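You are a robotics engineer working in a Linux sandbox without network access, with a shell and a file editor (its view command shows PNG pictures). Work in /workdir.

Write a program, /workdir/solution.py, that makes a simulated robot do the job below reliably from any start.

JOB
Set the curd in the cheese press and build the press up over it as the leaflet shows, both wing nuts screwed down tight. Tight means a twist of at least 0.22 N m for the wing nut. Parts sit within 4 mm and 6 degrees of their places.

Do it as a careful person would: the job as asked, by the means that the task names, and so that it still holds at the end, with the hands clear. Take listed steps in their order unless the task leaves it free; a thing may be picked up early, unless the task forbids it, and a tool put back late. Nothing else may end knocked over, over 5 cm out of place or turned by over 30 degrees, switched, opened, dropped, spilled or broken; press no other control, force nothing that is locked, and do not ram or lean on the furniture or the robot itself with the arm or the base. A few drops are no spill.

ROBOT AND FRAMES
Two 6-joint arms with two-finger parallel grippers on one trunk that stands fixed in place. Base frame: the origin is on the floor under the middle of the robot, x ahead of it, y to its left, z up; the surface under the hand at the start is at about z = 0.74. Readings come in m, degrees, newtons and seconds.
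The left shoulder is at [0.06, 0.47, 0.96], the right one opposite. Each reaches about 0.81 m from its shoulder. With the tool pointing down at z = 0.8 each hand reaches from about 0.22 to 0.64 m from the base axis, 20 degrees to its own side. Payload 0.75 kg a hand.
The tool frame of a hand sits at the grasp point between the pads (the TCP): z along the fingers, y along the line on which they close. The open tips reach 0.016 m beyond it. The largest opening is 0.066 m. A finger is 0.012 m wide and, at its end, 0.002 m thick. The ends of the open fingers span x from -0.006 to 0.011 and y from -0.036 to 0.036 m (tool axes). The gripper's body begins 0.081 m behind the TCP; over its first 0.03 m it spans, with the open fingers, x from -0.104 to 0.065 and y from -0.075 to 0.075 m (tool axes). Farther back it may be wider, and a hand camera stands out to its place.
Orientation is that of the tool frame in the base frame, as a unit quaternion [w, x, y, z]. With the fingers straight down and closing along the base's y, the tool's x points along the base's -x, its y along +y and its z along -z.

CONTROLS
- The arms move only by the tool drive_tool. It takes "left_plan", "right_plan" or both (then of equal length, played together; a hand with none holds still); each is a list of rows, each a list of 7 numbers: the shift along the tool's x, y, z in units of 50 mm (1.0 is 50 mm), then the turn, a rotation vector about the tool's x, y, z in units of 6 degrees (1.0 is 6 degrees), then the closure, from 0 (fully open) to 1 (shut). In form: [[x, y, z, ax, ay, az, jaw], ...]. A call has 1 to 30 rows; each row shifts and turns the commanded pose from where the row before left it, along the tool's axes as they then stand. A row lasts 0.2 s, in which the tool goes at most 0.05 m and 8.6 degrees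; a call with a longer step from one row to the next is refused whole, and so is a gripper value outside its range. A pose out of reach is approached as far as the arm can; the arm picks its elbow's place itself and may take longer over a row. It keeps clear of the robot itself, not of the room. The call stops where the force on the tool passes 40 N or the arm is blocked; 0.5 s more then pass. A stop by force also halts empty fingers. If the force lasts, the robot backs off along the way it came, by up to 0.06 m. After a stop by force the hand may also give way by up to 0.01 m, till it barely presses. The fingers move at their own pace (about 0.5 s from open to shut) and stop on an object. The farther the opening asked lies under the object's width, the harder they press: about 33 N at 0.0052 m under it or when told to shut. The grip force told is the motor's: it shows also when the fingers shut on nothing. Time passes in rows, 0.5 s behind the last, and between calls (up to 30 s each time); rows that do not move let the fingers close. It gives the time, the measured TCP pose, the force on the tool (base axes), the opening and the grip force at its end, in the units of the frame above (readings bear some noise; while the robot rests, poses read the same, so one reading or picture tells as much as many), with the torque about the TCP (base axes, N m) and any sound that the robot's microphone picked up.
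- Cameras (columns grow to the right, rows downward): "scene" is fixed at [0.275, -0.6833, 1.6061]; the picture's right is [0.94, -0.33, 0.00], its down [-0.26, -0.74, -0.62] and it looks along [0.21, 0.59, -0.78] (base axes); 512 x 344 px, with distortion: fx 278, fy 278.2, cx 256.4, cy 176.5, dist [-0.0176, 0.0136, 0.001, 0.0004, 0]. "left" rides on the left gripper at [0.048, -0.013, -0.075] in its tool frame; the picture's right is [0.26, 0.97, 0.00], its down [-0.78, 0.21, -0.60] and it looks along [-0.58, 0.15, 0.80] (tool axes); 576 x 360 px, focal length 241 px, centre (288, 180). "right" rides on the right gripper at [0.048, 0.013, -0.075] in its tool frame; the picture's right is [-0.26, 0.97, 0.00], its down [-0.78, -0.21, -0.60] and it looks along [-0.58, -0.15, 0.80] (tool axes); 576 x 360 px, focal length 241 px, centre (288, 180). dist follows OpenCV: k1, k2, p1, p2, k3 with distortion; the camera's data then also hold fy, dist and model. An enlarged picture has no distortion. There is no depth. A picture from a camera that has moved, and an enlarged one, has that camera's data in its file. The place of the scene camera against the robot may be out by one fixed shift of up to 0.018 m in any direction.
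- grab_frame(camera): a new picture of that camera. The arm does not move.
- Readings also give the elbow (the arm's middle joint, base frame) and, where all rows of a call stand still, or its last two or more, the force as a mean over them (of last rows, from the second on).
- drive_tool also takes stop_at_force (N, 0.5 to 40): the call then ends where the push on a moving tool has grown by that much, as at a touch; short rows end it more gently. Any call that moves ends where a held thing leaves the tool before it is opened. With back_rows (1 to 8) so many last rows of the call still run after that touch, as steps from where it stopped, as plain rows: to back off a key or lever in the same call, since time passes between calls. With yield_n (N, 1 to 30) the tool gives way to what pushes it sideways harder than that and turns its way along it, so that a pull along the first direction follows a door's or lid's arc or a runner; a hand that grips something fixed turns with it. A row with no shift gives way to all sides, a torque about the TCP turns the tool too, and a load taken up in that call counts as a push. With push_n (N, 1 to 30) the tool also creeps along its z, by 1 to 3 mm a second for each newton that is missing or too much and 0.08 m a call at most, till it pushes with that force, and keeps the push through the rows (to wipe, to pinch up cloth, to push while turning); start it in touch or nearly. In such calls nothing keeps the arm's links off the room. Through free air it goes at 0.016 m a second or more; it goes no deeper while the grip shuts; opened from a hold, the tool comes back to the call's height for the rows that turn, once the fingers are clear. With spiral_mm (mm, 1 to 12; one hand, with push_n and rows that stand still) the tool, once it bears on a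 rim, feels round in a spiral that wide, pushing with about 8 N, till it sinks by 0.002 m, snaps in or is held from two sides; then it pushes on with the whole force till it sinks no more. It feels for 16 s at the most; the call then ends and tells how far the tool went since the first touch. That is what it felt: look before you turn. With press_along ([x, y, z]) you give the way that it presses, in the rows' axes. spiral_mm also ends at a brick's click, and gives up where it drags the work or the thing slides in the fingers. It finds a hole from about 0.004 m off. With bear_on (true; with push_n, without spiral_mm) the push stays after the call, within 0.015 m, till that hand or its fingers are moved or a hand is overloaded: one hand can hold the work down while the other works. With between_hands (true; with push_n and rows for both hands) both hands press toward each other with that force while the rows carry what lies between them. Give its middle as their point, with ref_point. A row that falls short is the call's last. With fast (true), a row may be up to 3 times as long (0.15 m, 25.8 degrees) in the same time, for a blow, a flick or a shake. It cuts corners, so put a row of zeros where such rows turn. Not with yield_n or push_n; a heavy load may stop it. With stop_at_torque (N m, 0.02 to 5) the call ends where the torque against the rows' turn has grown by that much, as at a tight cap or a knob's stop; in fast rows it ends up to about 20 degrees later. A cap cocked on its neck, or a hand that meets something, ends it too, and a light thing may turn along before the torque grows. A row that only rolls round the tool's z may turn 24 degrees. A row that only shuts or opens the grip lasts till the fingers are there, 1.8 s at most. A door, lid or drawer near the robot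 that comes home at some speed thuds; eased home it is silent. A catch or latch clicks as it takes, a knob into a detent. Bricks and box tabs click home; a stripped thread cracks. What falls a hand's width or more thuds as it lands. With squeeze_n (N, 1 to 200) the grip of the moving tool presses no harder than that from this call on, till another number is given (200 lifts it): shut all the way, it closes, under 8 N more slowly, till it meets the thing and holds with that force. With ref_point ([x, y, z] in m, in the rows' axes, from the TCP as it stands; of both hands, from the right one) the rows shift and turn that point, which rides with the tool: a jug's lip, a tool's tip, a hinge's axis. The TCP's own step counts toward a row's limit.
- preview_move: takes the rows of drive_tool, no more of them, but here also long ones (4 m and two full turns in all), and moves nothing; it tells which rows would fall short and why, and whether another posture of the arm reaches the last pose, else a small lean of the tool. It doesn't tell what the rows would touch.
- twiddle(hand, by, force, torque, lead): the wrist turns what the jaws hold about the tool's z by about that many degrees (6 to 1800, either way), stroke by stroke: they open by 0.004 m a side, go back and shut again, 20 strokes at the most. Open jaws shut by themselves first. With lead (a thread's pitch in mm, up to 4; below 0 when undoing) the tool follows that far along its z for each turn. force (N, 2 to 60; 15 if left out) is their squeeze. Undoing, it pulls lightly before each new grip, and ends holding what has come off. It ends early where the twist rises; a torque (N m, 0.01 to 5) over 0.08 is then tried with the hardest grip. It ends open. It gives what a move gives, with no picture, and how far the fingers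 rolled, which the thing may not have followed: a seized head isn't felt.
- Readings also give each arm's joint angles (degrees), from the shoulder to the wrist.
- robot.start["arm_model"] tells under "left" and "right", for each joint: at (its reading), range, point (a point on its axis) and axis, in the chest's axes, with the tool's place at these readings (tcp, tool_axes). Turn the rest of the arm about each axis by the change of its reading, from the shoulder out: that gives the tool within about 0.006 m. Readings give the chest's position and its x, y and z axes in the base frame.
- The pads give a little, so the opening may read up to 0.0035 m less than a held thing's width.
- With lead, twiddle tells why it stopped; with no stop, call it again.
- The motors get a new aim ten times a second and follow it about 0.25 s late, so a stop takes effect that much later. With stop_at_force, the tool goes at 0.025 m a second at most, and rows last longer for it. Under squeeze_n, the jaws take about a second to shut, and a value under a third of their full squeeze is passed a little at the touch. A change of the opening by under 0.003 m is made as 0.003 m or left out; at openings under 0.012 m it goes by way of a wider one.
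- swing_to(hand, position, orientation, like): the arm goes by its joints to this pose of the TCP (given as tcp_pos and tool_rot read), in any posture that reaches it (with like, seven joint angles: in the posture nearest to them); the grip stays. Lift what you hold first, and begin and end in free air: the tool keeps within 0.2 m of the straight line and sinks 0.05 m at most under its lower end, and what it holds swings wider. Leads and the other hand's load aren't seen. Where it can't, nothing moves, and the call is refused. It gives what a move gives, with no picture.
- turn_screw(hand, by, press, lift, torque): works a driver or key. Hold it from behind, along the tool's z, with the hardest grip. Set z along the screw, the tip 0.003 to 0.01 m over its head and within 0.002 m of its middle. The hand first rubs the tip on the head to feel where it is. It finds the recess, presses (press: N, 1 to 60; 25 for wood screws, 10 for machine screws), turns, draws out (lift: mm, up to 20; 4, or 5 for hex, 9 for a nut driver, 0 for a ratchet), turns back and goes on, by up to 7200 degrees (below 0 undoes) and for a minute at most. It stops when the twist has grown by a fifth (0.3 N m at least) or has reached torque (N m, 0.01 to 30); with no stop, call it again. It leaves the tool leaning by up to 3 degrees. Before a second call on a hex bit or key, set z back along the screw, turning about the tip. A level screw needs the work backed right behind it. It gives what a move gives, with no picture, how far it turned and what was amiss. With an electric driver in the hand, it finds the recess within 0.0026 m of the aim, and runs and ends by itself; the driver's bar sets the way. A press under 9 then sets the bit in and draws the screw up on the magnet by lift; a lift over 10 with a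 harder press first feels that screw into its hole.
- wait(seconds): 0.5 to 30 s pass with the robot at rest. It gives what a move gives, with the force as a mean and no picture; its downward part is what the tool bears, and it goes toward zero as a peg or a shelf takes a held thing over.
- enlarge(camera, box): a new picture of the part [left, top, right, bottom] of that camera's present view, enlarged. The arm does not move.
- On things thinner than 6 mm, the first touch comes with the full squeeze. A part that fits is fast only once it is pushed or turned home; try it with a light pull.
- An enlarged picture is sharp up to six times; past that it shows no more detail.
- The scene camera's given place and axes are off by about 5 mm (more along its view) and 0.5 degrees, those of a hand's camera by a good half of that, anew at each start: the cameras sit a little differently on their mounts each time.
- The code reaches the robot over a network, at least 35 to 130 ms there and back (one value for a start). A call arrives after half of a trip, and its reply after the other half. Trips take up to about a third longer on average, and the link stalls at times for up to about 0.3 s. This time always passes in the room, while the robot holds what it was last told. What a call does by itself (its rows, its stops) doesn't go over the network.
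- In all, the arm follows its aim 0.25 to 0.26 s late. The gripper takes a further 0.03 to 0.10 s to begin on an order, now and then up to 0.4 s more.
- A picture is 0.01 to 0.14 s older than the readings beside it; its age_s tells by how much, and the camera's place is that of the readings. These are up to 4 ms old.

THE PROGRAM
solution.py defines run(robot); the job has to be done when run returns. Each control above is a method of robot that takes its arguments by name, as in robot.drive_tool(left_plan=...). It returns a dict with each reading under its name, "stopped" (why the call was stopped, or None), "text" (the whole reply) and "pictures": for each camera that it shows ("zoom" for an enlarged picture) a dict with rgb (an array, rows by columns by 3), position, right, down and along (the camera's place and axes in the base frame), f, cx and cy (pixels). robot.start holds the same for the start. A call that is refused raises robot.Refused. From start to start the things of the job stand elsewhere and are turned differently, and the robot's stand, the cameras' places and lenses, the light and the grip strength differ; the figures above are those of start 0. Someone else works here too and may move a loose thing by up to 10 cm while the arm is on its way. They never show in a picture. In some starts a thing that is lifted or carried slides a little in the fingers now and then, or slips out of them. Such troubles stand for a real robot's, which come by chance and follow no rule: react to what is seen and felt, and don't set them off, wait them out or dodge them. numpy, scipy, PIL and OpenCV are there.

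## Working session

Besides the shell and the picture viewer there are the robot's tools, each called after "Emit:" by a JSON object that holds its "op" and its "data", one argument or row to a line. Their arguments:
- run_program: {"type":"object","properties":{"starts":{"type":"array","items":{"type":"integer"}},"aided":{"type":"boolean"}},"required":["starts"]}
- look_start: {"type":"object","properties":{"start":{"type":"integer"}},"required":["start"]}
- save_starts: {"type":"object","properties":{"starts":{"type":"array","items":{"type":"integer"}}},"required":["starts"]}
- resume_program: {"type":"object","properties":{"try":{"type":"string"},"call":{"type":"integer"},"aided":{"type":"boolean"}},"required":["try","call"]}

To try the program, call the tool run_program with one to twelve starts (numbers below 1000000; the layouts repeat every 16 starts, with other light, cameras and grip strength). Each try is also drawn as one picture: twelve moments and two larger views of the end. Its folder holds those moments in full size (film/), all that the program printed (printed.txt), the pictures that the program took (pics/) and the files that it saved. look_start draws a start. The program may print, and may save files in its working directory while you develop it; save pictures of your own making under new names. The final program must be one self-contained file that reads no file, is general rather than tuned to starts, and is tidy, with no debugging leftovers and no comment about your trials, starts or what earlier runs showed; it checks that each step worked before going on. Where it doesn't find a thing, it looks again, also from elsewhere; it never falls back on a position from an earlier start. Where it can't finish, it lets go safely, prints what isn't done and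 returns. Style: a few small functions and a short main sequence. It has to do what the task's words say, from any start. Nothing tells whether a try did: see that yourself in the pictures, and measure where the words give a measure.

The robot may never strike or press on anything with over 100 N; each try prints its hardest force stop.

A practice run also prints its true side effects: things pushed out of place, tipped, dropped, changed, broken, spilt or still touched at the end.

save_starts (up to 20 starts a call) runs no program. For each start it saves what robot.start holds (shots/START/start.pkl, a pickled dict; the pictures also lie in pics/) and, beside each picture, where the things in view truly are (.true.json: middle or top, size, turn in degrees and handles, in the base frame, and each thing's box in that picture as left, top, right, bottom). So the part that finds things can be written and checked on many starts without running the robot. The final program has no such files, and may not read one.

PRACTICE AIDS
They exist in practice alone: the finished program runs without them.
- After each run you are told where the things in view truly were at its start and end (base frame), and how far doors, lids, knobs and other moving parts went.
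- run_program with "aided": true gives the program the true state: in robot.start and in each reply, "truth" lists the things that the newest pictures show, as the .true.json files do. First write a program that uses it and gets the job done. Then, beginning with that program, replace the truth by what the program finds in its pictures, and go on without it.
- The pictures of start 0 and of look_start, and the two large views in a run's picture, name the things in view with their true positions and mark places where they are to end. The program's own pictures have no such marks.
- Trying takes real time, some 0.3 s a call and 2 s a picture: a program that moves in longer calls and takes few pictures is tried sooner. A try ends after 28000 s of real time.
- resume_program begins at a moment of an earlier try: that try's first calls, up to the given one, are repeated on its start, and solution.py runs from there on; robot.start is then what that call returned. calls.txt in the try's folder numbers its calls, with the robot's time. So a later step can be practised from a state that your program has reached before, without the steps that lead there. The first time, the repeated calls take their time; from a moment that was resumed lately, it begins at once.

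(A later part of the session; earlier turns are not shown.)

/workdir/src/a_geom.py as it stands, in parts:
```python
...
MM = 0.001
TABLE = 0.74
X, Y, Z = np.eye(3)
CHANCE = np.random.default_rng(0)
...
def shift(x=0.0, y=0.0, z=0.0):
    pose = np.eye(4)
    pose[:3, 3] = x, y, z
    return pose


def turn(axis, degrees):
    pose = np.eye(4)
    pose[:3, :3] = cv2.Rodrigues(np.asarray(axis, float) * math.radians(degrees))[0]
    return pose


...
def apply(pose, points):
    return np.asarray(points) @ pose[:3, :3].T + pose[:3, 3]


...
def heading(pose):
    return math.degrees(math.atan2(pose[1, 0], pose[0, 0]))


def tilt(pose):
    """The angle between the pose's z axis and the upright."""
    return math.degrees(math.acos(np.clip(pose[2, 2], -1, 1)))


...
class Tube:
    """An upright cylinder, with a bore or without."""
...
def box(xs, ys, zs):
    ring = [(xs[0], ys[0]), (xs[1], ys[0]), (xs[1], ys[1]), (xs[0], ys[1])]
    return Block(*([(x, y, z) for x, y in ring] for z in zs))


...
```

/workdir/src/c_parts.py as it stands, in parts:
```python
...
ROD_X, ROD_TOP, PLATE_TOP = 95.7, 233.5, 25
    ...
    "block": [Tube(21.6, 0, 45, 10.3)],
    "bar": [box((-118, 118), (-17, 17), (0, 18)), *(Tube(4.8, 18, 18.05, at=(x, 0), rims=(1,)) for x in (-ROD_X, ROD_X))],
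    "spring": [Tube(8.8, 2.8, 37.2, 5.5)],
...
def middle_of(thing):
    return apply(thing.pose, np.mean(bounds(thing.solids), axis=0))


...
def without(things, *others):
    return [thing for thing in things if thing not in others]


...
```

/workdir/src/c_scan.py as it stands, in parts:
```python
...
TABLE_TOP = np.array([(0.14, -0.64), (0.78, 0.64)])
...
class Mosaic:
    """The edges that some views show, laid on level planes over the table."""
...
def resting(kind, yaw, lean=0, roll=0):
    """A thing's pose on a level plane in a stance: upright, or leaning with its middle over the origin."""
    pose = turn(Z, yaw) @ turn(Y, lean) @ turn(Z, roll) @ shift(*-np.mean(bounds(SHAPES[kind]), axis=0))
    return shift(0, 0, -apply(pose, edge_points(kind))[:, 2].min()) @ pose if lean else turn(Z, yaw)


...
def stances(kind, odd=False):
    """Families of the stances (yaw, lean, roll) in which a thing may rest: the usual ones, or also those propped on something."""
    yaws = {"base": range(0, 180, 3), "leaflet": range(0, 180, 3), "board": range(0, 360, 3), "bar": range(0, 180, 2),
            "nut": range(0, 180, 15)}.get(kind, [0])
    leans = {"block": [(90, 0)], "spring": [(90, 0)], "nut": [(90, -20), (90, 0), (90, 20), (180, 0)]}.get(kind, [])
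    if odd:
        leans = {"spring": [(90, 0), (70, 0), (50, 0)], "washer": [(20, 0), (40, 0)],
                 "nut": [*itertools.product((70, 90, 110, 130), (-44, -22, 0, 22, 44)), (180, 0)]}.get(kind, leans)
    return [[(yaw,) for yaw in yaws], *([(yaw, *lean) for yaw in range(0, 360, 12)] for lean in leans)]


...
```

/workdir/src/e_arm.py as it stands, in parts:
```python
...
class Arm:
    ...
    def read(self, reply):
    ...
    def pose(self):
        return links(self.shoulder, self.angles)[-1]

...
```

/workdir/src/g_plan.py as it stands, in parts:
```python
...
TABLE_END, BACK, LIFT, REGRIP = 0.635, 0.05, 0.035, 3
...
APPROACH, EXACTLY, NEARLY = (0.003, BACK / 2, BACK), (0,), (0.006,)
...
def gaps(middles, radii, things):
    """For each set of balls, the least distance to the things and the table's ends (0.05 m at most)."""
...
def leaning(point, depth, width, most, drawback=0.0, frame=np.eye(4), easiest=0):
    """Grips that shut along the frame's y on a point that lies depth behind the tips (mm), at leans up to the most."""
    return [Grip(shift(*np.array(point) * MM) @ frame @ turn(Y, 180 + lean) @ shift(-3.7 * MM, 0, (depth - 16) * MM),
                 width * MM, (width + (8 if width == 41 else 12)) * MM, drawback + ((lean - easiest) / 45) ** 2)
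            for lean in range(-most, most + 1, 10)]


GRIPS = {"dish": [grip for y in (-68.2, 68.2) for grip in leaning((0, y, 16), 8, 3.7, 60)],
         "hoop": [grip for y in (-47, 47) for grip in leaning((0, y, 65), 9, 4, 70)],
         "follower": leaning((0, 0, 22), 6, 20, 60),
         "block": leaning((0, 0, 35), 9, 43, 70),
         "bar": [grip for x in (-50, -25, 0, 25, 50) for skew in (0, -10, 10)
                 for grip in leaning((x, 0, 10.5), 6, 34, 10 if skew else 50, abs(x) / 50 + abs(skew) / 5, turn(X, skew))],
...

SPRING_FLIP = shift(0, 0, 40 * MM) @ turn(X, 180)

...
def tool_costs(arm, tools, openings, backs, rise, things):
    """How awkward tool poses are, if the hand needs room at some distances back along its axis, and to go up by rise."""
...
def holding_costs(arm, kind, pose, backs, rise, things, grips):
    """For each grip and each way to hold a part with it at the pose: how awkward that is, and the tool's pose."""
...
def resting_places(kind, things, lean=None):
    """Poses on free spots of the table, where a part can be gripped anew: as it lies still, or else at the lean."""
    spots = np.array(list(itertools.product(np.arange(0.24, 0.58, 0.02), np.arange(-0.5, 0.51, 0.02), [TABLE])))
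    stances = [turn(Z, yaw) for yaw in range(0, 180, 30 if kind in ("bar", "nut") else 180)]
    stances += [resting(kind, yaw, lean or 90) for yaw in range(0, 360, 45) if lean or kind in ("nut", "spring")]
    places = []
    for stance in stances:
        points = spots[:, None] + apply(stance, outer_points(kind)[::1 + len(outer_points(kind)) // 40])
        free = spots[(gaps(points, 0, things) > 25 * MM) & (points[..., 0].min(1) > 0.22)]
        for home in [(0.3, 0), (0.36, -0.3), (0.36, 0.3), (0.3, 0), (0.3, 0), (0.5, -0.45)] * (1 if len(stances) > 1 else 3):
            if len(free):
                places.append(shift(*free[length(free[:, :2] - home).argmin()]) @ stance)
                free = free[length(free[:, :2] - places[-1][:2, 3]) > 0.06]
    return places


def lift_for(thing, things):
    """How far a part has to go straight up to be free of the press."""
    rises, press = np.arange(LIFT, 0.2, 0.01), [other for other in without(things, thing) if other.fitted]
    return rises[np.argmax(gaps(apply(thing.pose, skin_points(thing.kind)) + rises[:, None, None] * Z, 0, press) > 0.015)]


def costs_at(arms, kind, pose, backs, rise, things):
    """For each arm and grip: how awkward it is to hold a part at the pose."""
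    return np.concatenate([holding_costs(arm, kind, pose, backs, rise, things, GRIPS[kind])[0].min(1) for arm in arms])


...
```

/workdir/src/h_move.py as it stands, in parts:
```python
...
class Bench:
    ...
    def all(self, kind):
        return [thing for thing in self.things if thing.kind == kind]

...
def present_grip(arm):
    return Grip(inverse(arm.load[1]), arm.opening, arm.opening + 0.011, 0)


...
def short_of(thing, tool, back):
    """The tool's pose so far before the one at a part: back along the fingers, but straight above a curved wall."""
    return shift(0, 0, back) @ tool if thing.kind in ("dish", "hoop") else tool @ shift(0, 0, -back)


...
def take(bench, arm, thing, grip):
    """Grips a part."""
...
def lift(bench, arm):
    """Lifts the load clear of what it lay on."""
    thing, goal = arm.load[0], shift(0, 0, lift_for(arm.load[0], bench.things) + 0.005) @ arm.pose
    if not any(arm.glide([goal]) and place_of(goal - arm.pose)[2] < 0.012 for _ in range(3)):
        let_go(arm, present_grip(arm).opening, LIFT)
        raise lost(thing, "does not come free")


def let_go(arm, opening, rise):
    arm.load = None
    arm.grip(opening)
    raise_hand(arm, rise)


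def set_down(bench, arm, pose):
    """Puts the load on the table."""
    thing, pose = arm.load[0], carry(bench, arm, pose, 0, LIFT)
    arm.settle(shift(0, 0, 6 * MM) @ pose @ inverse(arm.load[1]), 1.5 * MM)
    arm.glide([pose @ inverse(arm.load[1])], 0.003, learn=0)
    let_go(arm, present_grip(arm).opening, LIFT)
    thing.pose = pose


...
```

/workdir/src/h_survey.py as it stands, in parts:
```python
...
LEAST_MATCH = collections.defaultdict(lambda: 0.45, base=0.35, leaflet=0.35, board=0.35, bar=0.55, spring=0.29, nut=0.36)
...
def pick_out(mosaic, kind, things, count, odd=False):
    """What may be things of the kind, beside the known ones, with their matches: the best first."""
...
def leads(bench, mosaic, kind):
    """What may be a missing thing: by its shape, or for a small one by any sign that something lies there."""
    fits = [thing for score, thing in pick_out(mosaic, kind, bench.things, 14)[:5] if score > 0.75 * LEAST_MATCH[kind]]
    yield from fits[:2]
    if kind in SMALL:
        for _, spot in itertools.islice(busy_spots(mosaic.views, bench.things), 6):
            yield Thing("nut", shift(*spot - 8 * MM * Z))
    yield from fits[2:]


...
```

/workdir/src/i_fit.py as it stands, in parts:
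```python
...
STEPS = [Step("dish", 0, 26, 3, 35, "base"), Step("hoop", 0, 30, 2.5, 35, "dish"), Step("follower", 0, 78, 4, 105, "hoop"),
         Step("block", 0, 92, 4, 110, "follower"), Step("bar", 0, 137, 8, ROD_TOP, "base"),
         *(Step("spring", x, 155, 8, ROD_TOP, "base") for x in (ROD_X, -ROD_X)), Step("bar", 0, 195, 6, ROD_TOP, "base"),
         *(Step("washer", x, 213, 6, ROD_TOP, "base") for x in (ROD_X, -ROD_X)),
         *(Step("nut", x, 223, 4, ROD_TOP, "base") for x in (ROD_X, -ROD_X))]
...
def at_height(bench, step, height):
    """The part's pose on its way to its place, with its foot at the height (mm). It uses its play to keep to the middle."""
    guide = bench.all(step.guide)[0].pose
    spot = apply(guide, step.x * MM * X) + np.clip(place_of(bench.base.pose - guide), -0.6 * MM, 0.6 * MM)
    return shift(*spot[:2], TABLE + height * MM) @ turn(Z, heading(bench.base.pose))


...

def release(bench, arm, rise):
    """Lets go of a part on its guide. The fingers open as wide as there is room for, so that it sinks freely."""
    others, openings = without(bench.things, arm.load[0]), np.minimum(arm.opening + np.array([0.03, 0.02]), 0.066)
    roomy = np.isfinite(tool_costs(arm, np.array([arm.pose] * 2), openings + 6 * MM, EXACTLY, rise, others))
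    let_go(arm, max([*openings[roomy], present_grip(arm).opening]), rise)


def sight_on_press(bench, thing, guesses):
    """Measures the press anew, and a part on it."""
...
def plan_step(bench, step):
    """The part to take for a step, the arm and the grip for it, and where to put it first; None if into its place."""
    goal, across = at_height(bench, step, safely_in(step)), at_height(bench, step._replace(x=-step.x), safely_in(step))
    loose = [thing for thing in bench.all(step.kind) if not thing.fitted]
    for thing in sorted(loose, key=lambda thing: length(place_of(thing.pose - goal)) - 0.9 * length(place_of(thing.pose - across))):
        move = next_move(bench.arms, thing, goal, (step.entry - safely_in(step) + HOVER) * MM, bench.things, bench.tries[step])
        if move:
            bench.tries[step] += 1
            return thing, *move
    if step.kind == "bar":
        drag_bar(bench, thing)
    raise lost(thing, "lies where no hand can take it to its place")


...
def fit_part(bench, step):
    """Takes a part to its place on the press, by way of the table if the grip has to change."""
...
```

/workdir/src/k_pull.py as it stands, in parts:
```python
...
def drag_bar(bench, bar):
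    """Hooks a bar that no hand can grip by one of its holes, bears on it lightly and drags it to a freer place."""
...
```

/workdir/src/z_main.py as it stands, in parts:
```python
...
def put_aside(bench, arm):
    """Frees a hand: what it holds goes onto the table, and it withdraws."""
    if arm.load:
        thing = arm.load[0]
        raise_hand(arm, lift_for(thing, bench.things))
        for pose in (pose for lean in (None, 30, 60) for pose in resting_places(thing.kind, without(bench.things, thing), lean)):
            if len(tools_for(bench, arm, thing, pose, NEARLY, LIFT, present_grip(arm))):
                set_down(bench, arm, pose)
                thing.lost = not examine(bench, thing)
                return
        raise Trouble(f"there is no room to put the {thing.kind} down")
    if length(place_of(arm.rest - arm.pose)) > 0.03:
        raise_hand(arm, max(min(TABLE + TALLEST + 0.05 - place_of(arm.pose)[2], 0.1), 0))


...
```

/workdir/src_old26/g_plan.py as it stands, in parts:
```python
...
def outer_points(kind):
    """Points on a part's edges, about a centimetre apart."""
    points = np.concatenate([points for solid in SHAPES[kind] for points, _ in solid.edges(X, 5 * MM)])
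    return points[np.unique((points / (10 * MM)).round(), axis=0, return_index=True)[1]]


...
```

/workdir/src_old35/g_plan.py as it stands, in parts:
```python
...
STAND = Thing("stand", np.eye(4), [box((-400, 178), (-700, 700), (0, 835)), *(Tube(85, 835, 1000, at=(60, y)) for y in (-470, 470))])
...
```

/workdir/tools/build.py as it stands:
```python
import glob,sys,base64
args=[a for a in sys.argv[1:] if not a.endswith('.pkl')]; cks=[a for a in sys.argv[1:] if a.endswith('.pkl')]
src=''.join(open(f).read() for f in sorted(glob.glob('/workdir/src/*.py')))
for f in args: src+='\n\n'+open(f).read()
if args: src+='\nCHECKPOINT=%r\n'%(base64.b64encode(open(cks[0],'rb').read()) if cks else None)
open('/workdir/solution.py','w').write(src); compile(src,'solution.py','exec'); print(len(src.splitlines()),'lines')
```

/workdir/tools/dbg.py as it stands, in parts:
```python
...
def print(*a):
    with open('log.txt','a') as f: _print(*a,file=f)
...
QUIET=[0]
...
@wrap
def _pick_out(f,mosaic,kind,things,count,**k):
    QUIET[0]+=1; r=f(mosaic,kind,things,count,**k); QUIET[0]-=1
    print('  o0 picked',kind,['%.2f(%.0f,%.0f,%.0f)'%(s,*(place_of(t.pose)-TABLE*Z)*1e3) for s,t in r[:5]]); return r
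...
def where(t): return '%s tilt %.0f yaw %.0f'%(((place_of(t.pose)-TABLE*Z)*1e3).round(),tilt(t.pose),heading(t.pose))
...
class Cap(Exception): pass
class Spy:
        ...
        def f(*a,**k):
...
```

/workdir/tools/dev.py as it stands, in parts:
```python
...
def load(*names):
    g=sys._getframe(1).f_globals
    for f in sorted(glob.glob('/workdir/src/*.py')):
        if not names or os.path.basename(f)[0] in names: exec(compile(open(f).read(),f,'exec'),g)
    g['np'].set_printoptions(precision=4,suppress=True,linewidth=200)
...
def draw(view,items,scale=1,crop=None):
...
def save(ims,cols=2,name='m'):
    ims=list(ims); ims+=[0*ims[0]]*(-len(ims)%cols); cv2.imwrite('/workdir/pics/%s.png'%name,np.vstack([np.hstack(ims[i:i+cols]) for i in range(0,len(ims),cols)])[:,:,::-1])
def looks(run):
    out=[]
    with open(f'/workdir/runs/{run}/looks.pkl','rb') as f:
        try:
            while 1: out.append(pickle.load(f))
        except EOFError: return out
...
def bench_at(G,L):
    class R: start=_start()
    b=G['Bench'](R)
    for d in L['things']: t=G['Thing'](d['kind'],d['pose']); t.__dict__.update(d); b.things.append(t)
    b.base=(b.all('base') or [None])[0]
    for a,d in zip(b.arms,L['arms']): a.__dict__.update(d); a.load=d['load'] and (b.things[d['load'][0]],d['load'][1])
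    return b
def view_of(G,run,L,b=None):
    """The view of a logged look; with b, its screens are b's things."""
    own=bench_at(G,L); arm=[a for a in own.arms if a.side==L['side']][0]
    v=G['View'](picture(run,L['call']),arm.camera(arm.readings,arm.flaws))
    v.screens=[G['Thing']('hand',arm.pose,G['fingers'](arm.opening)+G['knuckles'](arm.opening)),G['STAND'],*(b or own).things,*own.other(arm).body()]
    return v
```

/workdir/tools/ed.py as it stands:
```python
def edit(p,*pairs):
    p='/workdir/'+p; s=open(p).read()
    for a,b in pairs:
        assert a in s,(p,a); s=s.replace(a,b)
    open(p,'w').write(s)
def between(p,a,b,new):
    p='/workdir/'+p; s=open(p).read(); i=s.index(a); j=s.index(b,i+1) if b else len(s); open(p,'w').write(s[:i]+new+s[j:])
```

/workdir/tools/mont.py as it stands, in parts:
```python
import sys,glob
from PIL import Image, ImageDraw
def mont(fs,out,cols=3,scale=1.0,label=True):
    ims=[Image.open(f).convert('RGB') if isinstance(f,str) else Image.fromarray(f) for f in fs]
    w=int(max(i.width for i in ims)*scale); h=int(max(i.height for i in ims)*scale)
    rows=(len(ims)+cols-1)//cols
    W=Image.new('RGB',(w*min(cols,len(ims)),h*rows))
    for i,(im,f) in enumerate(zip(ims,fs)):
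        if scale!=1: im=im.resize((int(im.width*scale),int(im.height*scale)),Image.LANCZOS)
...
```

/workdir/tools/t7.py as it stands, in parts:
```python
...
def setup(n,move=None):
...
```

```bash
cd /workdir; for d in runs/03[1-8]_start* runs/04[2-4]_start*; do [ -f $d/log.txt ] && python3 - $d <<'E'
import sys,re
L=open(sys.argv[1]+'/log.txt').read().splitlines()
for i,l in enumerate(L):
    if 'slipped out' in l:
        st=[x for x in L[max(0,i-3):i] if 'STOPPED' in x]
        pos=re.findall(r'of \d+ (\[[^\]]*\])',st[-1]) if st else ''
        nxt=[x for x in L[i+1:] if x.startswith('PLAN') or 'TROUBLE' in x][:1]
        print(sys.argv[1][5:],l.split()[2],pos,'thud' if any('thud' in x for x in L[i-2:i]) else '',re.findall(r"in \[(.*)\]",l)[0].split(',')[0],'->',(nxt or [''])[0][:90])
E
done | sort -k2,2; ls -d runs/03[1-8]_start* runs/04[2-4]_start* | wc -l
```

```text
035_start34 bar ['[0.4619, -0.0771, 1.0501]']  'raise_hand' -> TROUBLE a bar is not to be found call 499 in ['run', 'persist', 'recover', 'survey']
035_start34 bar ['[0.5009, -0.1161, 1.0048]']  'travel' -> TROUBLE a bar is not to be found call 656 in ['run', 'persist', 'recover', 'survey']
043_start60 bar ['[0.3206, -0.3439, 0.795]']  'glide' -> PLAN bar [ 314. -357.   -1.] tilt 0 yaw 79 right lean 10 [ 5.  0. 20.] via [ 0.34 -0.06  0
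044_start47 bar ['[0.392, -0.303, 0.9121]']  'travel' -> TROUBLE a bar is not to be found call 778 in ['run', 'persist', 'recover', 'survey']
043_start60 block ['[0.5143, 0.0881, 0.9098]']  'glide' -> PLAN block [511.  78.  92.] tilt 3 yaw -15 left lean 20 [ 1.  0. 43.] final call 424
043_start62 block ['[0.2722, 0.5137, 0.8214]']  'glide' -> PLAN block [266. 511.   0.] tilt 0 yaw 0 left lean 0 [ 4.  0. 42.] final call 375
043_start73 block ['[0.4107, 0.0179, 1.1649]'] thud 'travel' -> TROUBLE a block is not to be found call 434 in ['run', 'persist', 'recover', 'survey']
044_start44 block ['[0.2795, 0.0481, 0.8901]']  'travel' -> PLAN block [279. -23.  22.] tilt 90 yaw -168 right lean 50 [-3.  0. 42.] final call 411
031_start10 dish []  'travel' -> TROUBLE a dish is not to be found call 333 in ['run', 'persist', 'recover', 'survey']
031_start4 dish []  'travel' -> PLAN dish [324.  68.  32.] tilt 4 yaw 0 right lean 0 [ 4. 68. 24.] final call 202
031_start8 dish []  'travel' -> TROUBLE a dish is not to be found call 662 in ['run', 'persist', 'recover', 'survey']
044_start62 dish ['[0.3128, 0.1591, 0.9306]']  'travel' -> PLAN dish [284. 181.   2.] tilt 2 yaw 0 left lean 0 [  4. -68.  24.] final call 196
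031_start15 follower []  'glide' -> PLAN follower [637. 299.   1.] tilt 1 yaw 0 left lean 20 [ 0.  0. 33.] final call 426
044_start47 follower ['[0.5708, 0.1835, 0.9785]'] thud 'travel' -> PLAN follower [602. 211.   1.] tilt 0 yaw -0 left lean 20 [ 0.  0. 33.] final call 276
031_start7 nut []  'glide' -> TROUBLE the nut is not to be seen on the press call 1088 in ['fit_part', 'check_seat', 'si
043_start61 nut ['[0.3722, -0.0987, 1.0325]'] thud 'travel' -> TROUBLE a nut is not to be found call 1198 in ['run', 'persist', 'recover', 'survey']
043_start60 spring ['[0.5663, 0.0419, 1.0162]'] thud 'travel' -> PLAN spring [ 512. -109.   12.] tilt 95 yaw -128 right lean 70 [10.  0. 28.] final call 63
044_start23 spring ['[0.5039, -0.3652, 0.8083]']  'travel' -> PLAN spring [ 486. -379.   -3.] tilt 0 yaw 0 right lean 30 [ 8.  0. 34.] final call 499
043_start62 washer ['[0.4238, 0.1131, 0.9723]']  'raise_hand' -> TROUBLE the right arm was stopped on its way call 790 in ['views_of', 'go', 'park', 'trave
044_start62 washer ['[0.3074, 0.2407, 1.0106]']  'travel' -> PLAN washer [300. 229. 213.] tilt 0 yaw 133 left lean 10 [ 2.  0. 14.] final call 778
55
```

```bash
cd /workdir; cp -r src src_old44
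python3 - <<'E'
import sys; sys.path.insert(0,'tools')
from ed import edit
edit('src/c_parts.py',
('''    "bar": [box((-118, 118), (-17, 17), (0, 18)), *(Tube(4.8, 18, 18.05, at=(x, 0), rims=(1,)) for x in (-ROD_X, ROD_X))],''',
 '''    "bar": [box((-118, 118), (-17, 17), (0, 18)), *(Tube(4.8, -0.05, 18.05, at=(x, 0)) for x in (-ROD_X, ROD_X))],'''))
edit('src/c_scan.py',
('''    """Families of the stances (yaw, lean, roll) in which a thing may rest: the usual ones, or also those propped on something."""''',
 '''    """Families of the stances (yaw, lean, roll) in which a thing may rest: the usual ones, or also those after a fall."""'''),
('''        leans = {"spring": [(90, 0), (70, 0), (50, 0)], "washer": [(20, 0), (40, 0)],
''','''        leans = {"dish": [(90, 0)], "hoop": [(90, 0)], "bar": [(90, 90)],
                 "spring": [(90, 0), (70, 0), (50, 0)], "washer": [(20, 0), (40, 0)],
'''),
('''    return [[(yaw,) for yaw in yaws], *([(yaw, *lean) for yaw in range(0, 360, 12)] for lean in leans)]''',
 '''    fallen_yaws = {"bar": yaws, "dish": range(0, 360, 5)}.get(kind, range(0, 360, 12))
    return [[(yaw,) for yaw in yaws], *([(yaw, *lean) for yaw in fallen_yaws] for lean in leans)]'''))
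E
cat tools/fake.py | head -60; ls runs/031_start10 | grep -v '^o0' | head -20; ls runs/031_start8 | grep -v '^o0' | head
```

```text
# kinematic stand-in: no physics, no pictures
from dev import *
from lay import truth
class Fake:
    Refused=RuntimeError
    def __init__(s,n,G):
        s.G=G; s.start=pickle.load(open(f'/workdir/shots/{n%16}/start.pkl','rb')); s.r=dict(s.start); s.r['stopped']=None; s.r['text']=''; s.calls=0; s.rows=0; s.width=None; s.T={}
        for k in('left','right'):
            T=G['shift'](*s.r[k+'_tcp_pos']); T[:3,:3]=G['Rotation'].from_quat(np.roll(s.r[k+'_tool_rot'],-1)).as_matrix(); s.T[k]=T
    def drive_tool(s,left_plan=None,right_plan=None,**k):
        G=s.G; s.calls+=1
        for side,plan in(('left',left_plan),('right',right_plan)):
            if not plan: continue
            assert len(plan)<=30
            for r in plan:
                r=np.array(r,float); s.rows+=1
                assert np.linalg.norm(r[:3])<=1 and (np.linalg.norm(r[3:6])*6<=8.6 or (abs(r[5])<=4 and np.abs(r[3:5]).max()<1e-9)),r
                s.T[side]=s.T[side]@G['shift'](*r[:3]*.05)@G['turn'](r[3:6]*6,1)
            s.r[side+'_tcp_pos']=s.T[side][:3,3]; s.r[side+'_tool_rot']=np.roll(G['Rotation'].from_matrix(s.T[side][:3,:3]).as_quat(),1)
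            s.r[side+'_opening']=max(.066*(1-r[6]),s.width or 0)
        return dict(s.r)
calls.txt
ck0221_step0.pkl
film
film.png
log.txt
pics
printed.txt
solution.py
calls.txt
ck0518_step0.pkl
film
film.png
log.txt
pics
printed.txt
solution.py
```

```bash
cd /workdir; python3 tools/mont.py 2 1.0 runs/031_start10/film/11_*.png runs/031_start8/film/11_*.png; grep -i dish runs/031_start10/log.txt | tail -5; grep -n "TRUTH\|TROUBLE" runs/035_start34/log.txt | head -30
```

```text
  o0 picked dish ['0.23(458,-217,8)', '0.21(469,-338,8)', '0.21(376,-83,25)', '0.21(662,84,-0)', '0.20(656,84,8)']
  o0 picked dish ['0.26(662,83,-0)', '0.23(458,-217,8)', '0.22(377,-83,25)', '0.21(657,84,8)', '0.20(459,-234,8)']
TROUBLE a dish is not to be found call 820 in ['run', 'persist', 'recover', 'survey']
Not done from fitting a dish on: a dish is not to be found.
  TRUTH [0.364, 0.0] -111.0 dish[-75, -30, -3]/90 t 4238
78:  TRUTH [0.456, -0.005] 98.0 dish[-2, -1, 26]/0 t 721
91:  TRUTH [0.456, -0.005] 98.0 dish[-2, -1, 26]/0 hoop[-1, 0, 30]/0 t 774
110:  TRUTH [0.456, -0.005] 98.0 dish[-2, -1, 26]/0 hoop[-1, 0, 30]/0 follower[0, 1, 78]/0 t 835
127:  TRUTH [0.456, -0.005] 98.0 hoop[-1, 0, 30]/0 follower[-2, -1, 78]/0 block[-2, -1, 92]/0 t 894
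154:TROUBLE the bar does not sit in its place call 370 in ['run', 'persist', 'fit_part', 'check_seat']
155:  TRUTH [0.456, -0.005] 98.0 follower[-2, -1, 78]/0 block[-2, -1, 92]/0 bar[0, 0, 131]/5 t 962
165:TROUBLE the right arm was stopped on its way call 386 in ['find_mouth', 'carry', 'go', 'travel']
167:TROUBLE the bar slipped out of the fingers call 387 in ['raise_hand', 'drive', 'send', 'lost']
188:TROUBLE a bar is not to be found call 499 in ['run', 'persist', 'recover', 'survey']
204:TROUBLE the bar slipped out of the fingers call 560 in ['travel', 'drive', 'send', 'lost']
216:TROUBLE a bar is not to be found call 656 in ['run', 'persist', 'recover', 'survey']
229:TROUBLE the bar is not where it was call 707 in ['persist', 'fit_part', 'take', 'lost']
253:TROUBLE a bar is not to be found call 821 in ['run', 'persist', 'recover', 'survey']
256:  TRUTH [0.458, -0.08] 100.0 follower[-3, 2, 80]/1 block[-3, 2, 94]/1 bar[1, 0, 137]/1 t 1770
```

View /workdir/pics/m.png

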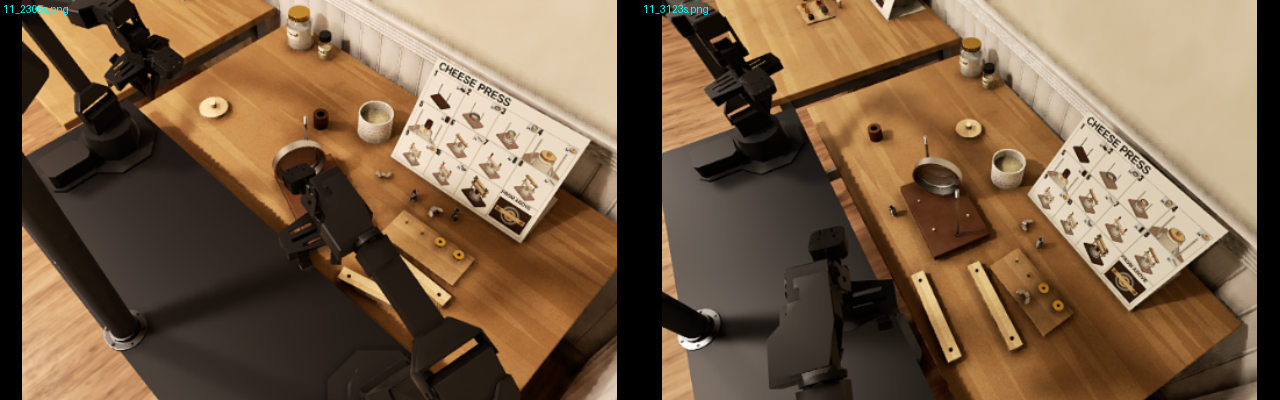

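```bash
cd /workdir; python3 - <<'E'
import sys; sys.path.insert(0,'tools')
from ed import edit
edit('src/g_plan.py',
('''SPRING_FLIP = shift''','''SIDE_GRIPS = [grip for x in (-25, 0, 25) for grip in leaning((x, 11, 9), 4, 18, 30, frame=turn(X, -90))]  # on a bar's narrow side
SPRING_FLIP = shift'''),
('''

SIDE_GRIPS''','''
SIDE_GRIPS'''),
('''    stances += [resting(kind, yaw, lean or 90) for yaw in range(0, 360, 45) if lean or kind in ("nut", "spring")]''',
 '''    stances += [resting(kind, yaw, lean or 90, 90 * (kind == "bar")) for yaw in range(0, 360, 45) if lean or kind in ("nut", "spring")]'''),
('''def costs_at(arms, kind, pose, backs, rise, things):
    """For each arm and grip: how awkward it is to hold a part at the pose."""
    return np.concatenate([holding_costs(arm, kind, pose, backs, rise, things, GRIPS[kind])[0].min(1) for arm in arms])''',
'''def costs_at(arms, kind, pose, backs, rise, things, grips=None):
    """For each arm and grip: how awkward it is to hold a part at the pose."""
    return np.concatenate([holding_costs(arm, kind, pose, backs, rise, things, grips or GRIPS[kind])[0].min(1) for arm in arms])'''))
edit('src/h_move.py',
('''    """The tool's pose so far before the one at a part: back along the fingers, but straight above a curved wall."""
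    return shift(0, 0, back) @ tool if''','''    """The tool's pose so far before the one at a part: back along the fingers, but straight off the rim of a curved wall."""
    return shift(*back * thing.pose[:3, 2]) @ tool if'''),
('''    let_go(arm, present_grip(arm).opening, LIFT)
    thing.pose = pose
''','''    release(bench, arm, LIFT)
    thing.pose = pose
'''),
('''def set_down(bench, arm, pose):''','''def release(bench, arm, rise):
    """Lets go of a part. The fingers open as wide as there is room for, so that it sinks freely."""
    others, openings = without(bench.things, arm.load[0]), np.minimum(arm.opening + np.array([0.03, 0.02]), 0.066)
    roomy = np.isfinite(tool_costs(arm, np.array([arm.pose] * 2), openings + 6 * MM, EXACTLY, rise, others))
    let_go(arm, max([*openings[roomy], present_grip(arm).opening]), rise)


def set_down(bench, arm, pose):'''))
edit('src/i_fit.py',
('''def release(bench, arm, rise):
    """Lets go of a part on its guide. The fingers open as wide as there is room for, so that it sinks freely."""
    others, openings = without(bench.things, arm.load[0]), np.minimum(arm.opening + np.array([0.03, 0.02]), 0.066)
    roomy = np.isfinite(tool_costs(arm, np.array([arm.pose] * 2), openings + 6 * MM, EXACTLY, rise, others))
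    let_go(arm, max([*openings[roomy], present_grip(arm).opening]), rise)


''',''),
('''        drag_bar(bench, thing)
''','''        (tip_bar if tilt(thing.pose) > 45 else drag_bar)(bench, thing)
'''))
edit('src/z_main.py',('(None, 30, 60)','(None, 30, 55)'))
open('src/k_pull.py','a').write('''

def tip_bar(bench, bar):
    """Takes a bar that has fallen on its narrow side and sets it down leaning, so that it falls flat."""
    costs = costs_at(bench.arms, "bar", bar.pose, APPROACH, LIFT, bench.things, SIDE_GRIPS)
    if np.isfinite(costs.min()):
        arm = bench.arms[costs.argmin() // len(SIDE_GRIPS)]
        take(bench, arm, bar, SIDE_GRIPS[costs.argmin() % len(SIDE_GRIPS)])
        lift(bench, arm)
        put_aside(bench, arm)
''')
E
sed -n '/^GRIPS/,/^def look_alikes/p' src/g_plan.py
cat > tools/t30.py <<'E'
# offline: fallen big parts
from t7 import *
import t7
for n in map(int,sys.argv[1:]):
  for kind,stance in (('bar',(90,90)),('dish',(90,0)),('hoop',(90,0))):
    out=[]
    for yaw in (0,50,100,150,200,250,300):
        t7.line=''; bench=setup(n); k=[s.kind for s in STEPS].index(kind)
        for s in STEPS[:k]:
            t=[t for t in bench.all(s.kind) if not t.fitted][0]; t.fitted=True; t.pose=at_height(bench,s,s.foot)
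        th=bench.all(kind)[0]; others=without(bench.things,th)
        for _ in range(300):
            th.pose=shift(CHANCE.uniform(.27,.55),CHANCE.uniform(-.4,.4),TABLE)@resting(kind,yaw,*stance)
            if gaps(apply(th.pose,outer_points(kind)),0,[STAND,*others])>.01: break
        t7.robot.width=None
        try:
            if kind=='bar':
                p=th.pose; tip_bar(bench,th); out.append('%s tilt%.0f'%(t7.line,tilt(th.pose)))
            else: fit_part(bench,STEPS[k]); out.append(t7.line)
        except Trouble as e: out.append(t7.line+'X(%s)'%str(e)[-25:])
    print(n,kind,out,flush=True)
E
cd tools; OMP_NUM_THREADS=1 timeout 550 python3 t30.py 15 3
```

```text
GRIPS = {"dish": [grip for y in (-68.2, 68.2) for grip in leaning((0, y, 16), 8, 3.7, 60)],
         "hoop": [grip for y in (-47, 47) for grip in leaning((0, y, 65), 9, 4, 70)],
         "follower": leaning((0, 0, 22), 6, 20, 60),
         "block": leaning((0, 0, 35), 9, 43, 70),
         "bar": [grip for x in (-50, -25, 0, 25, 50) for skew in (0, -10, 10)
                 for grip in leaning((x, 0, 10.5), 6, 34, 10 if skew else 50, abs(x) / 50 + abs(skew) / 5, turn(X, skew))],
         "spring": leaning((0, 0, 28), 7, 18, 90, easiest=20),
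         "washer": [*leaning((0, 0, 1.5), 4, 26, 50), *leaning((0, 0, 1.5), 1.5, 26, 30, 1.5)],
         "nut": [*leaning((0, 0, 15.5), 4, 41, 140), *leaning((0, 0, 15.5), 1.5, 41, 140, 2),
                 *(grip for spin in (90, -90) for skew in (0, -25, 25)
                   for grip in leaning((5.5, 0, 5.5), 3.5, 11, 50, 2 + abs(skew) / 10, turn(X, skew) @ turn(Y, 90) @ turn(Z, spin)))]}

SIDE_GRIPS = [grip for x in (-25, 0, 25) for grip in leaning((x, 11, 9), 4, 18, 30, frame=turn(X, -90))]  # on a bar's narrow side
SPRING_FLIP = shift(0, 0, 40 * MM) @ turn(X, 180)


def look_alikes(kind, pose):
15 bar ['L90(e126)  tilt55', 'L90(e93)  tilt55', 'L90(e99)  tilt55', 'L90(e98)  tilt55', 'R90(e118)  tilt55', 'L90(e65)  tilt55', 'L90(e81)  tilt55']
15 dish ['X( can take it to its place)', 'X( can take it to its place)', 'X( can take it to its place)', 'X( can take it to its place)', 'X( can take it to its place)', 'X( can take it to its place)', 'X( can take it to its place)']
15 hoop ['X( can take it to its place)', 'X( can take it to its place)', 'X( can take it to its place)', 'X( can take it to its place)', 'X( can take it to its place)', 'X( can take it to its place)', 'X( can take it to its place)']
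3 bar ['L90(e87)  tilt55', 'L90(e104)  tilt55', 'L90(e92)  tilt55', 'L90(e85)  tilt55', 'L90(e96)  tilt55', 'L90(e52)  tilt55', 'L90(e76)  tilt55']
3 dish ['X( can take it to its place)', 'X( can take it to its place)', 'X( can take it to its place)', 'X( can take it to its place)', 'X( can take it to its place)', 'X( can take it to its place)', 'X( can take it to its place)']
3 hoop ['X( can take it to its place)', 'X( can take it to its place)', 'X( can take it to its place)', 'X( can take it to its place)', 'X( can take it to its place)', 'X( can take it to its place)', 'X( can take it to its place)']
```

```bash
cd /workdir; python3 - <<'E'
import sys; sys.path.insert(0,'tools')
from ed import edit
edit('src/g_plan.py',
('''
SIDE_GRIPS = [grip for x in (-25, 0, 25) for grip in leaning((x, 11, 9), 4, 18, 30, frame=turn(X, -90))]  # on a bar's narrow side
''','''# For flat parts that have fallen on their narrow sides.
SIDE_GRIPS = {"bar": [grip for x in (-25, 0, 25) for grip in leaning((x, 11, 9), 4, 18, 30, frame=turn(X, -90))],
              "dish": leaning((0, 66, 12), 6, 24, 0, frame=turn(X, -90))}
'''),
('resting(kind, yaw, lean or 90, 90 * (kind == "bar"))','resting(kind, yaw, lean or 90, 90 * (kind in SIDE_GRIPS))'))
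edit('src/h_move.py',
('''but straight off the rim of a curved wall."""
    return shift(*back * thing.pose[:3, 2]) @ tool if''','''but straight above a curved wall."""
    return shift(0, 0, back) @ tool if'''))
edit('src/c_scan.py',('"dish": [(90, 0)], "hoop": [(90, 0)], "bar": [(90, 90)],\n                 "spring"','"dish": [(90, 0)], "bar": [(90, 90)], "spring"'))
edit('src/i_fit.py',('''    if step.kind == "bar":
        (tip_bar if tilt(thing.pose) > 45 else drag_bar)(bench, thing)
''','''    if step.kind in SIDE_GRIPS and tilt(thing.pose) > 45:
        tip_over(bench, thing)
    elif step.kind == "bar":
        drag_bar(bench, thing)
'''))
s=open('src/k_pull.py').read(); s=s[:s.index('def tip_bar')]
s+='''def tip_over(bench, thing):
    """Takes a flat part that has fallen on its narrow side and sets it down leaning, so that it falls flat."""
    grips = SIDE_GRIPS[thing.kind]
    costs = costs_at(bench.arms, thing.kind, thing.pose, APPROACH, lift_for(thing, bench.things), bench.things, grips)
    if np.isfinite(costs.min()):
        arm = bench.arms[costs.argmin() // len(grips)]
        take(bench, arm, thing, grips[costs.argmin() % len(grips)])
        lift(bench, arm)
        put_aside(bench, arm)
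'''
open('src/k_pull.py','w').write(s)
edit('src/h_survey.py',
('''    fits = [thing for score, thing in pick_out(mosaic, kind, bench.things, 14)[:5] if score > 0.75 * LEAST_MATCH[kind]]''',
'''    may_have_fallen = kind in SIDE_GRIPS and bool(bench.tries)
    fits = [thing for score, thing in pick_out(mosaic, kind, bench.things, 14, may_have_fallen)[:5] if score > 0.75 * LEAST_MATCH[kind]]'''))
edit('tools/t30.py',(",('hoop',(90,0))",""),("if kind=='bar':","if 1:"),("tip_bar","tip_over"))
edit('tools/dbg.py',("def _pick_out(f,mosaic,kind,things,count,**k):\n    QUIET[0]+=1; r=f(mosaic,kind,things,count,**k)","def _pick_out(f,mosaic,kind,things,*a,**k):\n    QUIET[0]+=1; r=f(mosaic,kind,things,*a,**k)"))
E
cd tools; OMP_NUM_THREADS=1 timeout 550 python3 t30.py 15 3
```

```text
15 bar ['L90(e126)  tilt55', 'L90(e93)  tilt55', 'L90(e99)  tilt55', 'L90(e98)  tilt55', 'R90(e118)  tilt55', 'L90(e65)  tilt55', 'L90(e81)  tilt55']
15 dish ['L90(e126)  tilt55', 'L90(e90)  tilt55', 'L90(e110)  tilt55', 'L90(e90)  tilt55', 'L90(e85)  tilt55', 'L90(e85)  tilt55', 'L90(e91)  tilt55']
3 bar ['L90(e79)  tilt55', 'L90(e77)  tilt55', 'L90(e107)  tilt55', 'L90(e109)  tilt55', 'L90(e66)  tilt55', 'L90(e73)  tilt55', 'L90(e85)  tilt55']
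3 dish ['L90(e89)  tilt55', 'L90(e108)  tilt55', 'L90(e96)  tilt55', 'L90(e92)  tilt55', 'L90(e114)  tilt55', 'L90(e93)  tilt55', 'L90(e100)  tilt55']
```

```bash
cd /workdir; cat > tools/t31.py <<'E'
from dev import *
load()
run='044_start47'; Ls=looks(run)
for L in Ls:
    if 655<L['call']<720: print(L['call'],L['side'],L['by'][-3:])
tiles=[L for L in Ls if 660<L['call']<720 and L['by'][-1]=='tile_view'][:3]
b=bench_at(globals(),tiles[-1]); b.tries['x']+=1
views=[view_of(globals(),run,L,b) for L in tiles]
t=time.time(); m=Mosaic(views,TABLE_TOP,2*MM)
for kind in('bar','dish'):
    r=pick_out(m,kind,b.things,14,True); print(time.time()-t)
    for s,th in r[:4]: print('%.2f'%s,middle_of(th),tilt(th.pose),heading(th.pose))
    if kind=='bar': save([draw(v,[(r[0][1].solids,r[0][1].pose)]) for v in views])
E
cd tools; OMP_NUM_THREADS=1 python3 t31.py
```

```text
663 right ['examine', 'close_finds', 'views_of']
665 right ['examine', 'close_finds', 'views_of']
667 right ['examine', 'close_finds', 'views_of']
669 right ['examine', 'close_finds', 'views_of']
671 right ['recover', 'survey', 'tile_view']
673 right ['recover', 'survey', 'tile_view']
675 right ['recover', 'survey', 'tile_view']
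677 right ['recover', 'survey', 'tile_view']
679 right ['recover', 'survey', 'tile_view']
681 right ['recover', 'survey', 'tile_view']
683 right ['survey', 'close_finds', 'views_of']
685 right ['survey', 'close_finds', 'views_of']
687 right ['survey', 'close_finds', 'views_of']
689 right ['survey', 'close_finds', 'views_of']
691 right ['recover', 'survey', 'tile_view']
693 right ['recover', 'survey', 'tile_view']
695 right ['recover', 'survey', 'tile_view']
697 right ['recover', 'survey', 'tile_view']
699 right ['recover', 'survey', 'tile_view']
701 right ['recover', 'survey', 'tile_view']
703 right ['recover', 'survey', 'tile_view']
705 right ['recover', 'survey', 'tile_view']
707 right ['recover', 'survey', 'tile_view']
710 left ['recover', 'survey', 'tile_view']
712 left ['recover', 'survey', 'tile_view']
714 left ['recover', 'survey', 'tile_view']
716 left ['recover', 'survey', 'tile_view']
718 left ['recover', 'survey', 'tile_view']
11.687370538711548
0.83 [ 0.397  -0.3112  0.7579] 90.04282866688132 -100.97926312249358
0.61 [ 0.4055 -0.2682  0.7573] 89.9873352291891 -100.94620218081805
0.31 [ 0.4679 -0.1645  0.7485] 0.6489197344248286 175.4924432755037
0.29 [ 0.4619 -0.1721  0.7569] 0.4753714412005046 -0.6091394361497159
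21.051573514938354
0.46 [ 0.243  -0.1783  0.8095] 97.16540533536639 -178.84285786567136
0.43 [ 0.246  -0.168   0.8128] 81.12086661800764 -179.44288124066298
0.29 [ 0.4377 -0.1691  0.9064] 2.6320775279364295 -0.03213153981883333
0.23 [ 0.5049 -0.2377  0.7595] 0.6945927724784773 -0.005070972538832374
```

```bash
cd /workdir; cat > tools/x20.py <<'E'
# resume later than the checkpoint: re-read the arms; stop after the given step
CAP=1500
_restore=restore
def restore(bench,c):
    r=_restore(bench,c)
    for a in bench.arms:
        q=a.readings; a.load=None; a.read(bench.robot.start)
        if abs(q-a.readings).max()>1: a.aim=a.readings
    bench.tries['x']+=1
    return r
@wrap
def _fit_part(f,bench,step):
    if STEPS.index(step)>7: raise Cap()
    f(bench,step)
@wrap
def _tip_over(f,bench,thing):
    print('TIP',where(thing),'call',CALLS[0]); f(bench,thing); print('TIPPED',where(thing),'call',CALLS[0])
E
python3 tools/build.py tools/dbg.py tools/x20.py runs/044_start47/ck0645_step7.pkl
```

```text
2177 lines
```

Emit:
{"op": "resume_program", "data": {
  "try": "044_start47",
  "call": 669,
  "aided": true
}}

```text
start 47: the program ran to its end; ended at 1466 s after 108 calls; force stops 0; side effects: none; picture: runs/045_start47/film.png
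truly, at the start (base frame, m): press base middle [0.473, -0.001, 0.857], turned -94.0 degrees; whey dish middle [0.372, 0.24, 0.752], turned -81.0 degrees; curd hoop middle [0.688, 0.126, 0.777], turned -81.0 degrees; round follower middle [0.638, 0.302, 0.756], turned 177.0 degrees; pusher block middle [0.536, 0.501, 0.762], turned 128.0 degrees; cross bar middle [0.298, -0.19, 0.749], turned 81.0 degrees; coil spring middle [0.305, -0.008, 0.76], turned -39.0 degrees; coil spring middle [0.6, -0.041, 0.76], turned -48.0 degrees; cross bar middle [0.399, -0.312, 0.749], turned -83.0 degrees; brass washer middle [0.545, -0.308, 0.757], turned -81.0 degrees; brass washer middle [0.554, -0.363, 0.757], turned -81.0 degrees; wing nut middle [0.549, -0.414, 0.748], turned -59.0 degrees; wing nut middle [0.476, -0.315, 0.756], turned -105.0 degrees; press parts board middle [0.517, -0.292, 0.751], turned -81.0 degrees; leaflet middle [0.757, -0.24, 0.873], turned -84.0 degrees
truly, at the end (base frame, m): press base middle [0.473, -0.001, 0.857], turned -94.0 degrees; whey dish middle [0.473, -0.003, 0.778], turned -165.0 degrees; curd hoop middle [0.473, -0.002, 0.807], turned -68.0 degrees; round follower middle [0.473, -0.001, 0.834], turned 119.0 degrees; pusher block middle [0.473, -0.001, 0.854], turned 68.0 degrees; cross bar middle [0.472, -0.001, 0.886], turned -94.0 degrees; coil spring middle [0.48, 0.093, 0.915], turned 20.0 degrees; coil spring middle [0.466, -0.095, 0.915], turned 0.0 degrees; cross bar middle [0.474, 0.0, 0.944], turned 86.0 degrees; brass washer middle [0.545, -0.308, 0.757], turned -81.0 degrees; wing nut middle [0.476, -0.315, 0.756], turned -105.0 degrees
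```

```bash
cd /workdir; grep -v '^  o[0-9]' runs/045_start47/log.txt | cut -c1-220 | head -80
```

```text
PLAN bar [ 397. -315.   -0.] tilt 0 yaw 97 right lean 40 [ 9.  0. 16.] final call 645
TROUBLE the bar is not where it was call 648 in ['fit_part', 'take', 'come_near', 'lost']
  close base [473.  -3. 118.] -> ['base 1.94 [473.  -4.   1.] tilt 0 yaw 86'] call 655
  examined base True [473.  -4.   0.] tilt 0 yaw 86 moved [-0. -1.  0.] call 655
  close board [ 516. -296.   11.] -> ['board 2.29 [ 516. -296.    0.] tilt 0 yaw -81'] call 659
  examined board True [ 516. -296.    0.] tilt 0 yaw -81 moved [-0.  0.  0.] call 659
  close bar [ 397. -311.   17.] -> ['bar 1.50 [ 406. -312.   17.] tilt 90 yaw -101'] call 669
SURVEY errors leaflet 5, board 1, washer 2, washer 1, nut 2, nut 1, bar 1 call 669 t 831
TIP [ 406. -312.   17.] tilt 90 yaw -101 call 669
  STOPPED call 680 stopped in row 29 (right hand): the held thing left the tool; the commanded pose of 30 [0.3582, -0.27, 0.8233] [47.9, 11.3, 0.0, 137.3, -76.1, 26.7, 29.2]
  SOUND call 680 ['heard: thud']
TROUBLE the bar slipped out of the fingers call 680 in ['travel', 'drive', 'send', 'lost']
  close base [473.  -4. 118.] -> ['base 1.98 [473.  -4.   1.] tilt 0 yaw 86'] call 687
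  examined base True [473.  -4.   0.] tilt 0 yaw 86 moved [ 0. -0.  0.] call 687
  close board [ 516. -296.   11.] -> ['board 2.20 [ 516. -296.    0.] tilt 0 yaw -81'] call 691
  examined board True [ 516. -296.    0.] tilt 0 yaw -81 moved [ 0. -0.  0.] call 691
  close bar [ 411. -287.   10.] -> ['bar 1.55 [ 410. -287.   -0.] tilt 0 yaw 84'] call 701
SURVEY errors leaflet 5, board 1, washer 2, washer 1, nut 3, nut 1, bar 27 call 701 t 902
PLAN bar [ 410. -287.   -0.] tilt 0 yaw 84 right lean 30 [33.  0. 17.] final call 701
  mouth [-0.5  -0.53 -0.12] q [ 39.  46.  41.  22.  72. 131.]
  sink 227.4 [ 0.37 -0.1   0.08 -0.1  -0.09] F [-2.8 -2.   1.4] m 0.66 o22 call 724
  sink 217.8 [ 0.18  1.23 -0.18  0.48 -0.01] F [-10.3  -7.2  -3.6] m 0.65 o23 call 726
  sink 213.0 [0.85 1.97 0.33 0.21 0.08] F [14.1  9.8  1.6] m 0.58 o24 call 728
  sink 211.0 [ 0.84  2.12  0.29  0.04 -0.02] F [12.   9.   0.4] m 0.58 o25 call 730
  sink 207.4 [ 1.    1.97  0.12 -0.45 -0.13] F [9.9 8.9 4.1] m 0.61 o26 call 732
  sink 207.1 [ 1.34  2.06  0.03 -0.56 -0.13] F [ 3.6  2.9 13.6] m 0.63 o27 call 734
  sink 207.1 [ 1.09  1.99  0.16 -0.24 -0.01] F [-7.3 -7.6  6.3] m 0.63 o28 call 737
  sink 203.1 [ 0.03  0.43  0.31 -0.04 -0.36] F [11.3 10.2  0.1] m 0.59 o29 call 740
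  sink 200.6 [ 0.51  1.5   0.54 -0.33 -0.24] F [0.6 2.1 2.6] m 0.59 o30 call 742
  sighted bar foot 196.3 [  0.1  -0.1 195.6] tilt 0.7 o34
  TRUTH [0.473, -0.001] -94.0 spring[-94, 0, 155]/0 spring[94, 0, 155]/0 bar[-1, 1, 195]/180 t 974
  TRUTH [0.473, -0.001] -94.0 spring[-94, 0, 155]/0 spring[94, 0, 155]/0 bar[-1, 1, 195]/180 t 974
END [753] t 974
```

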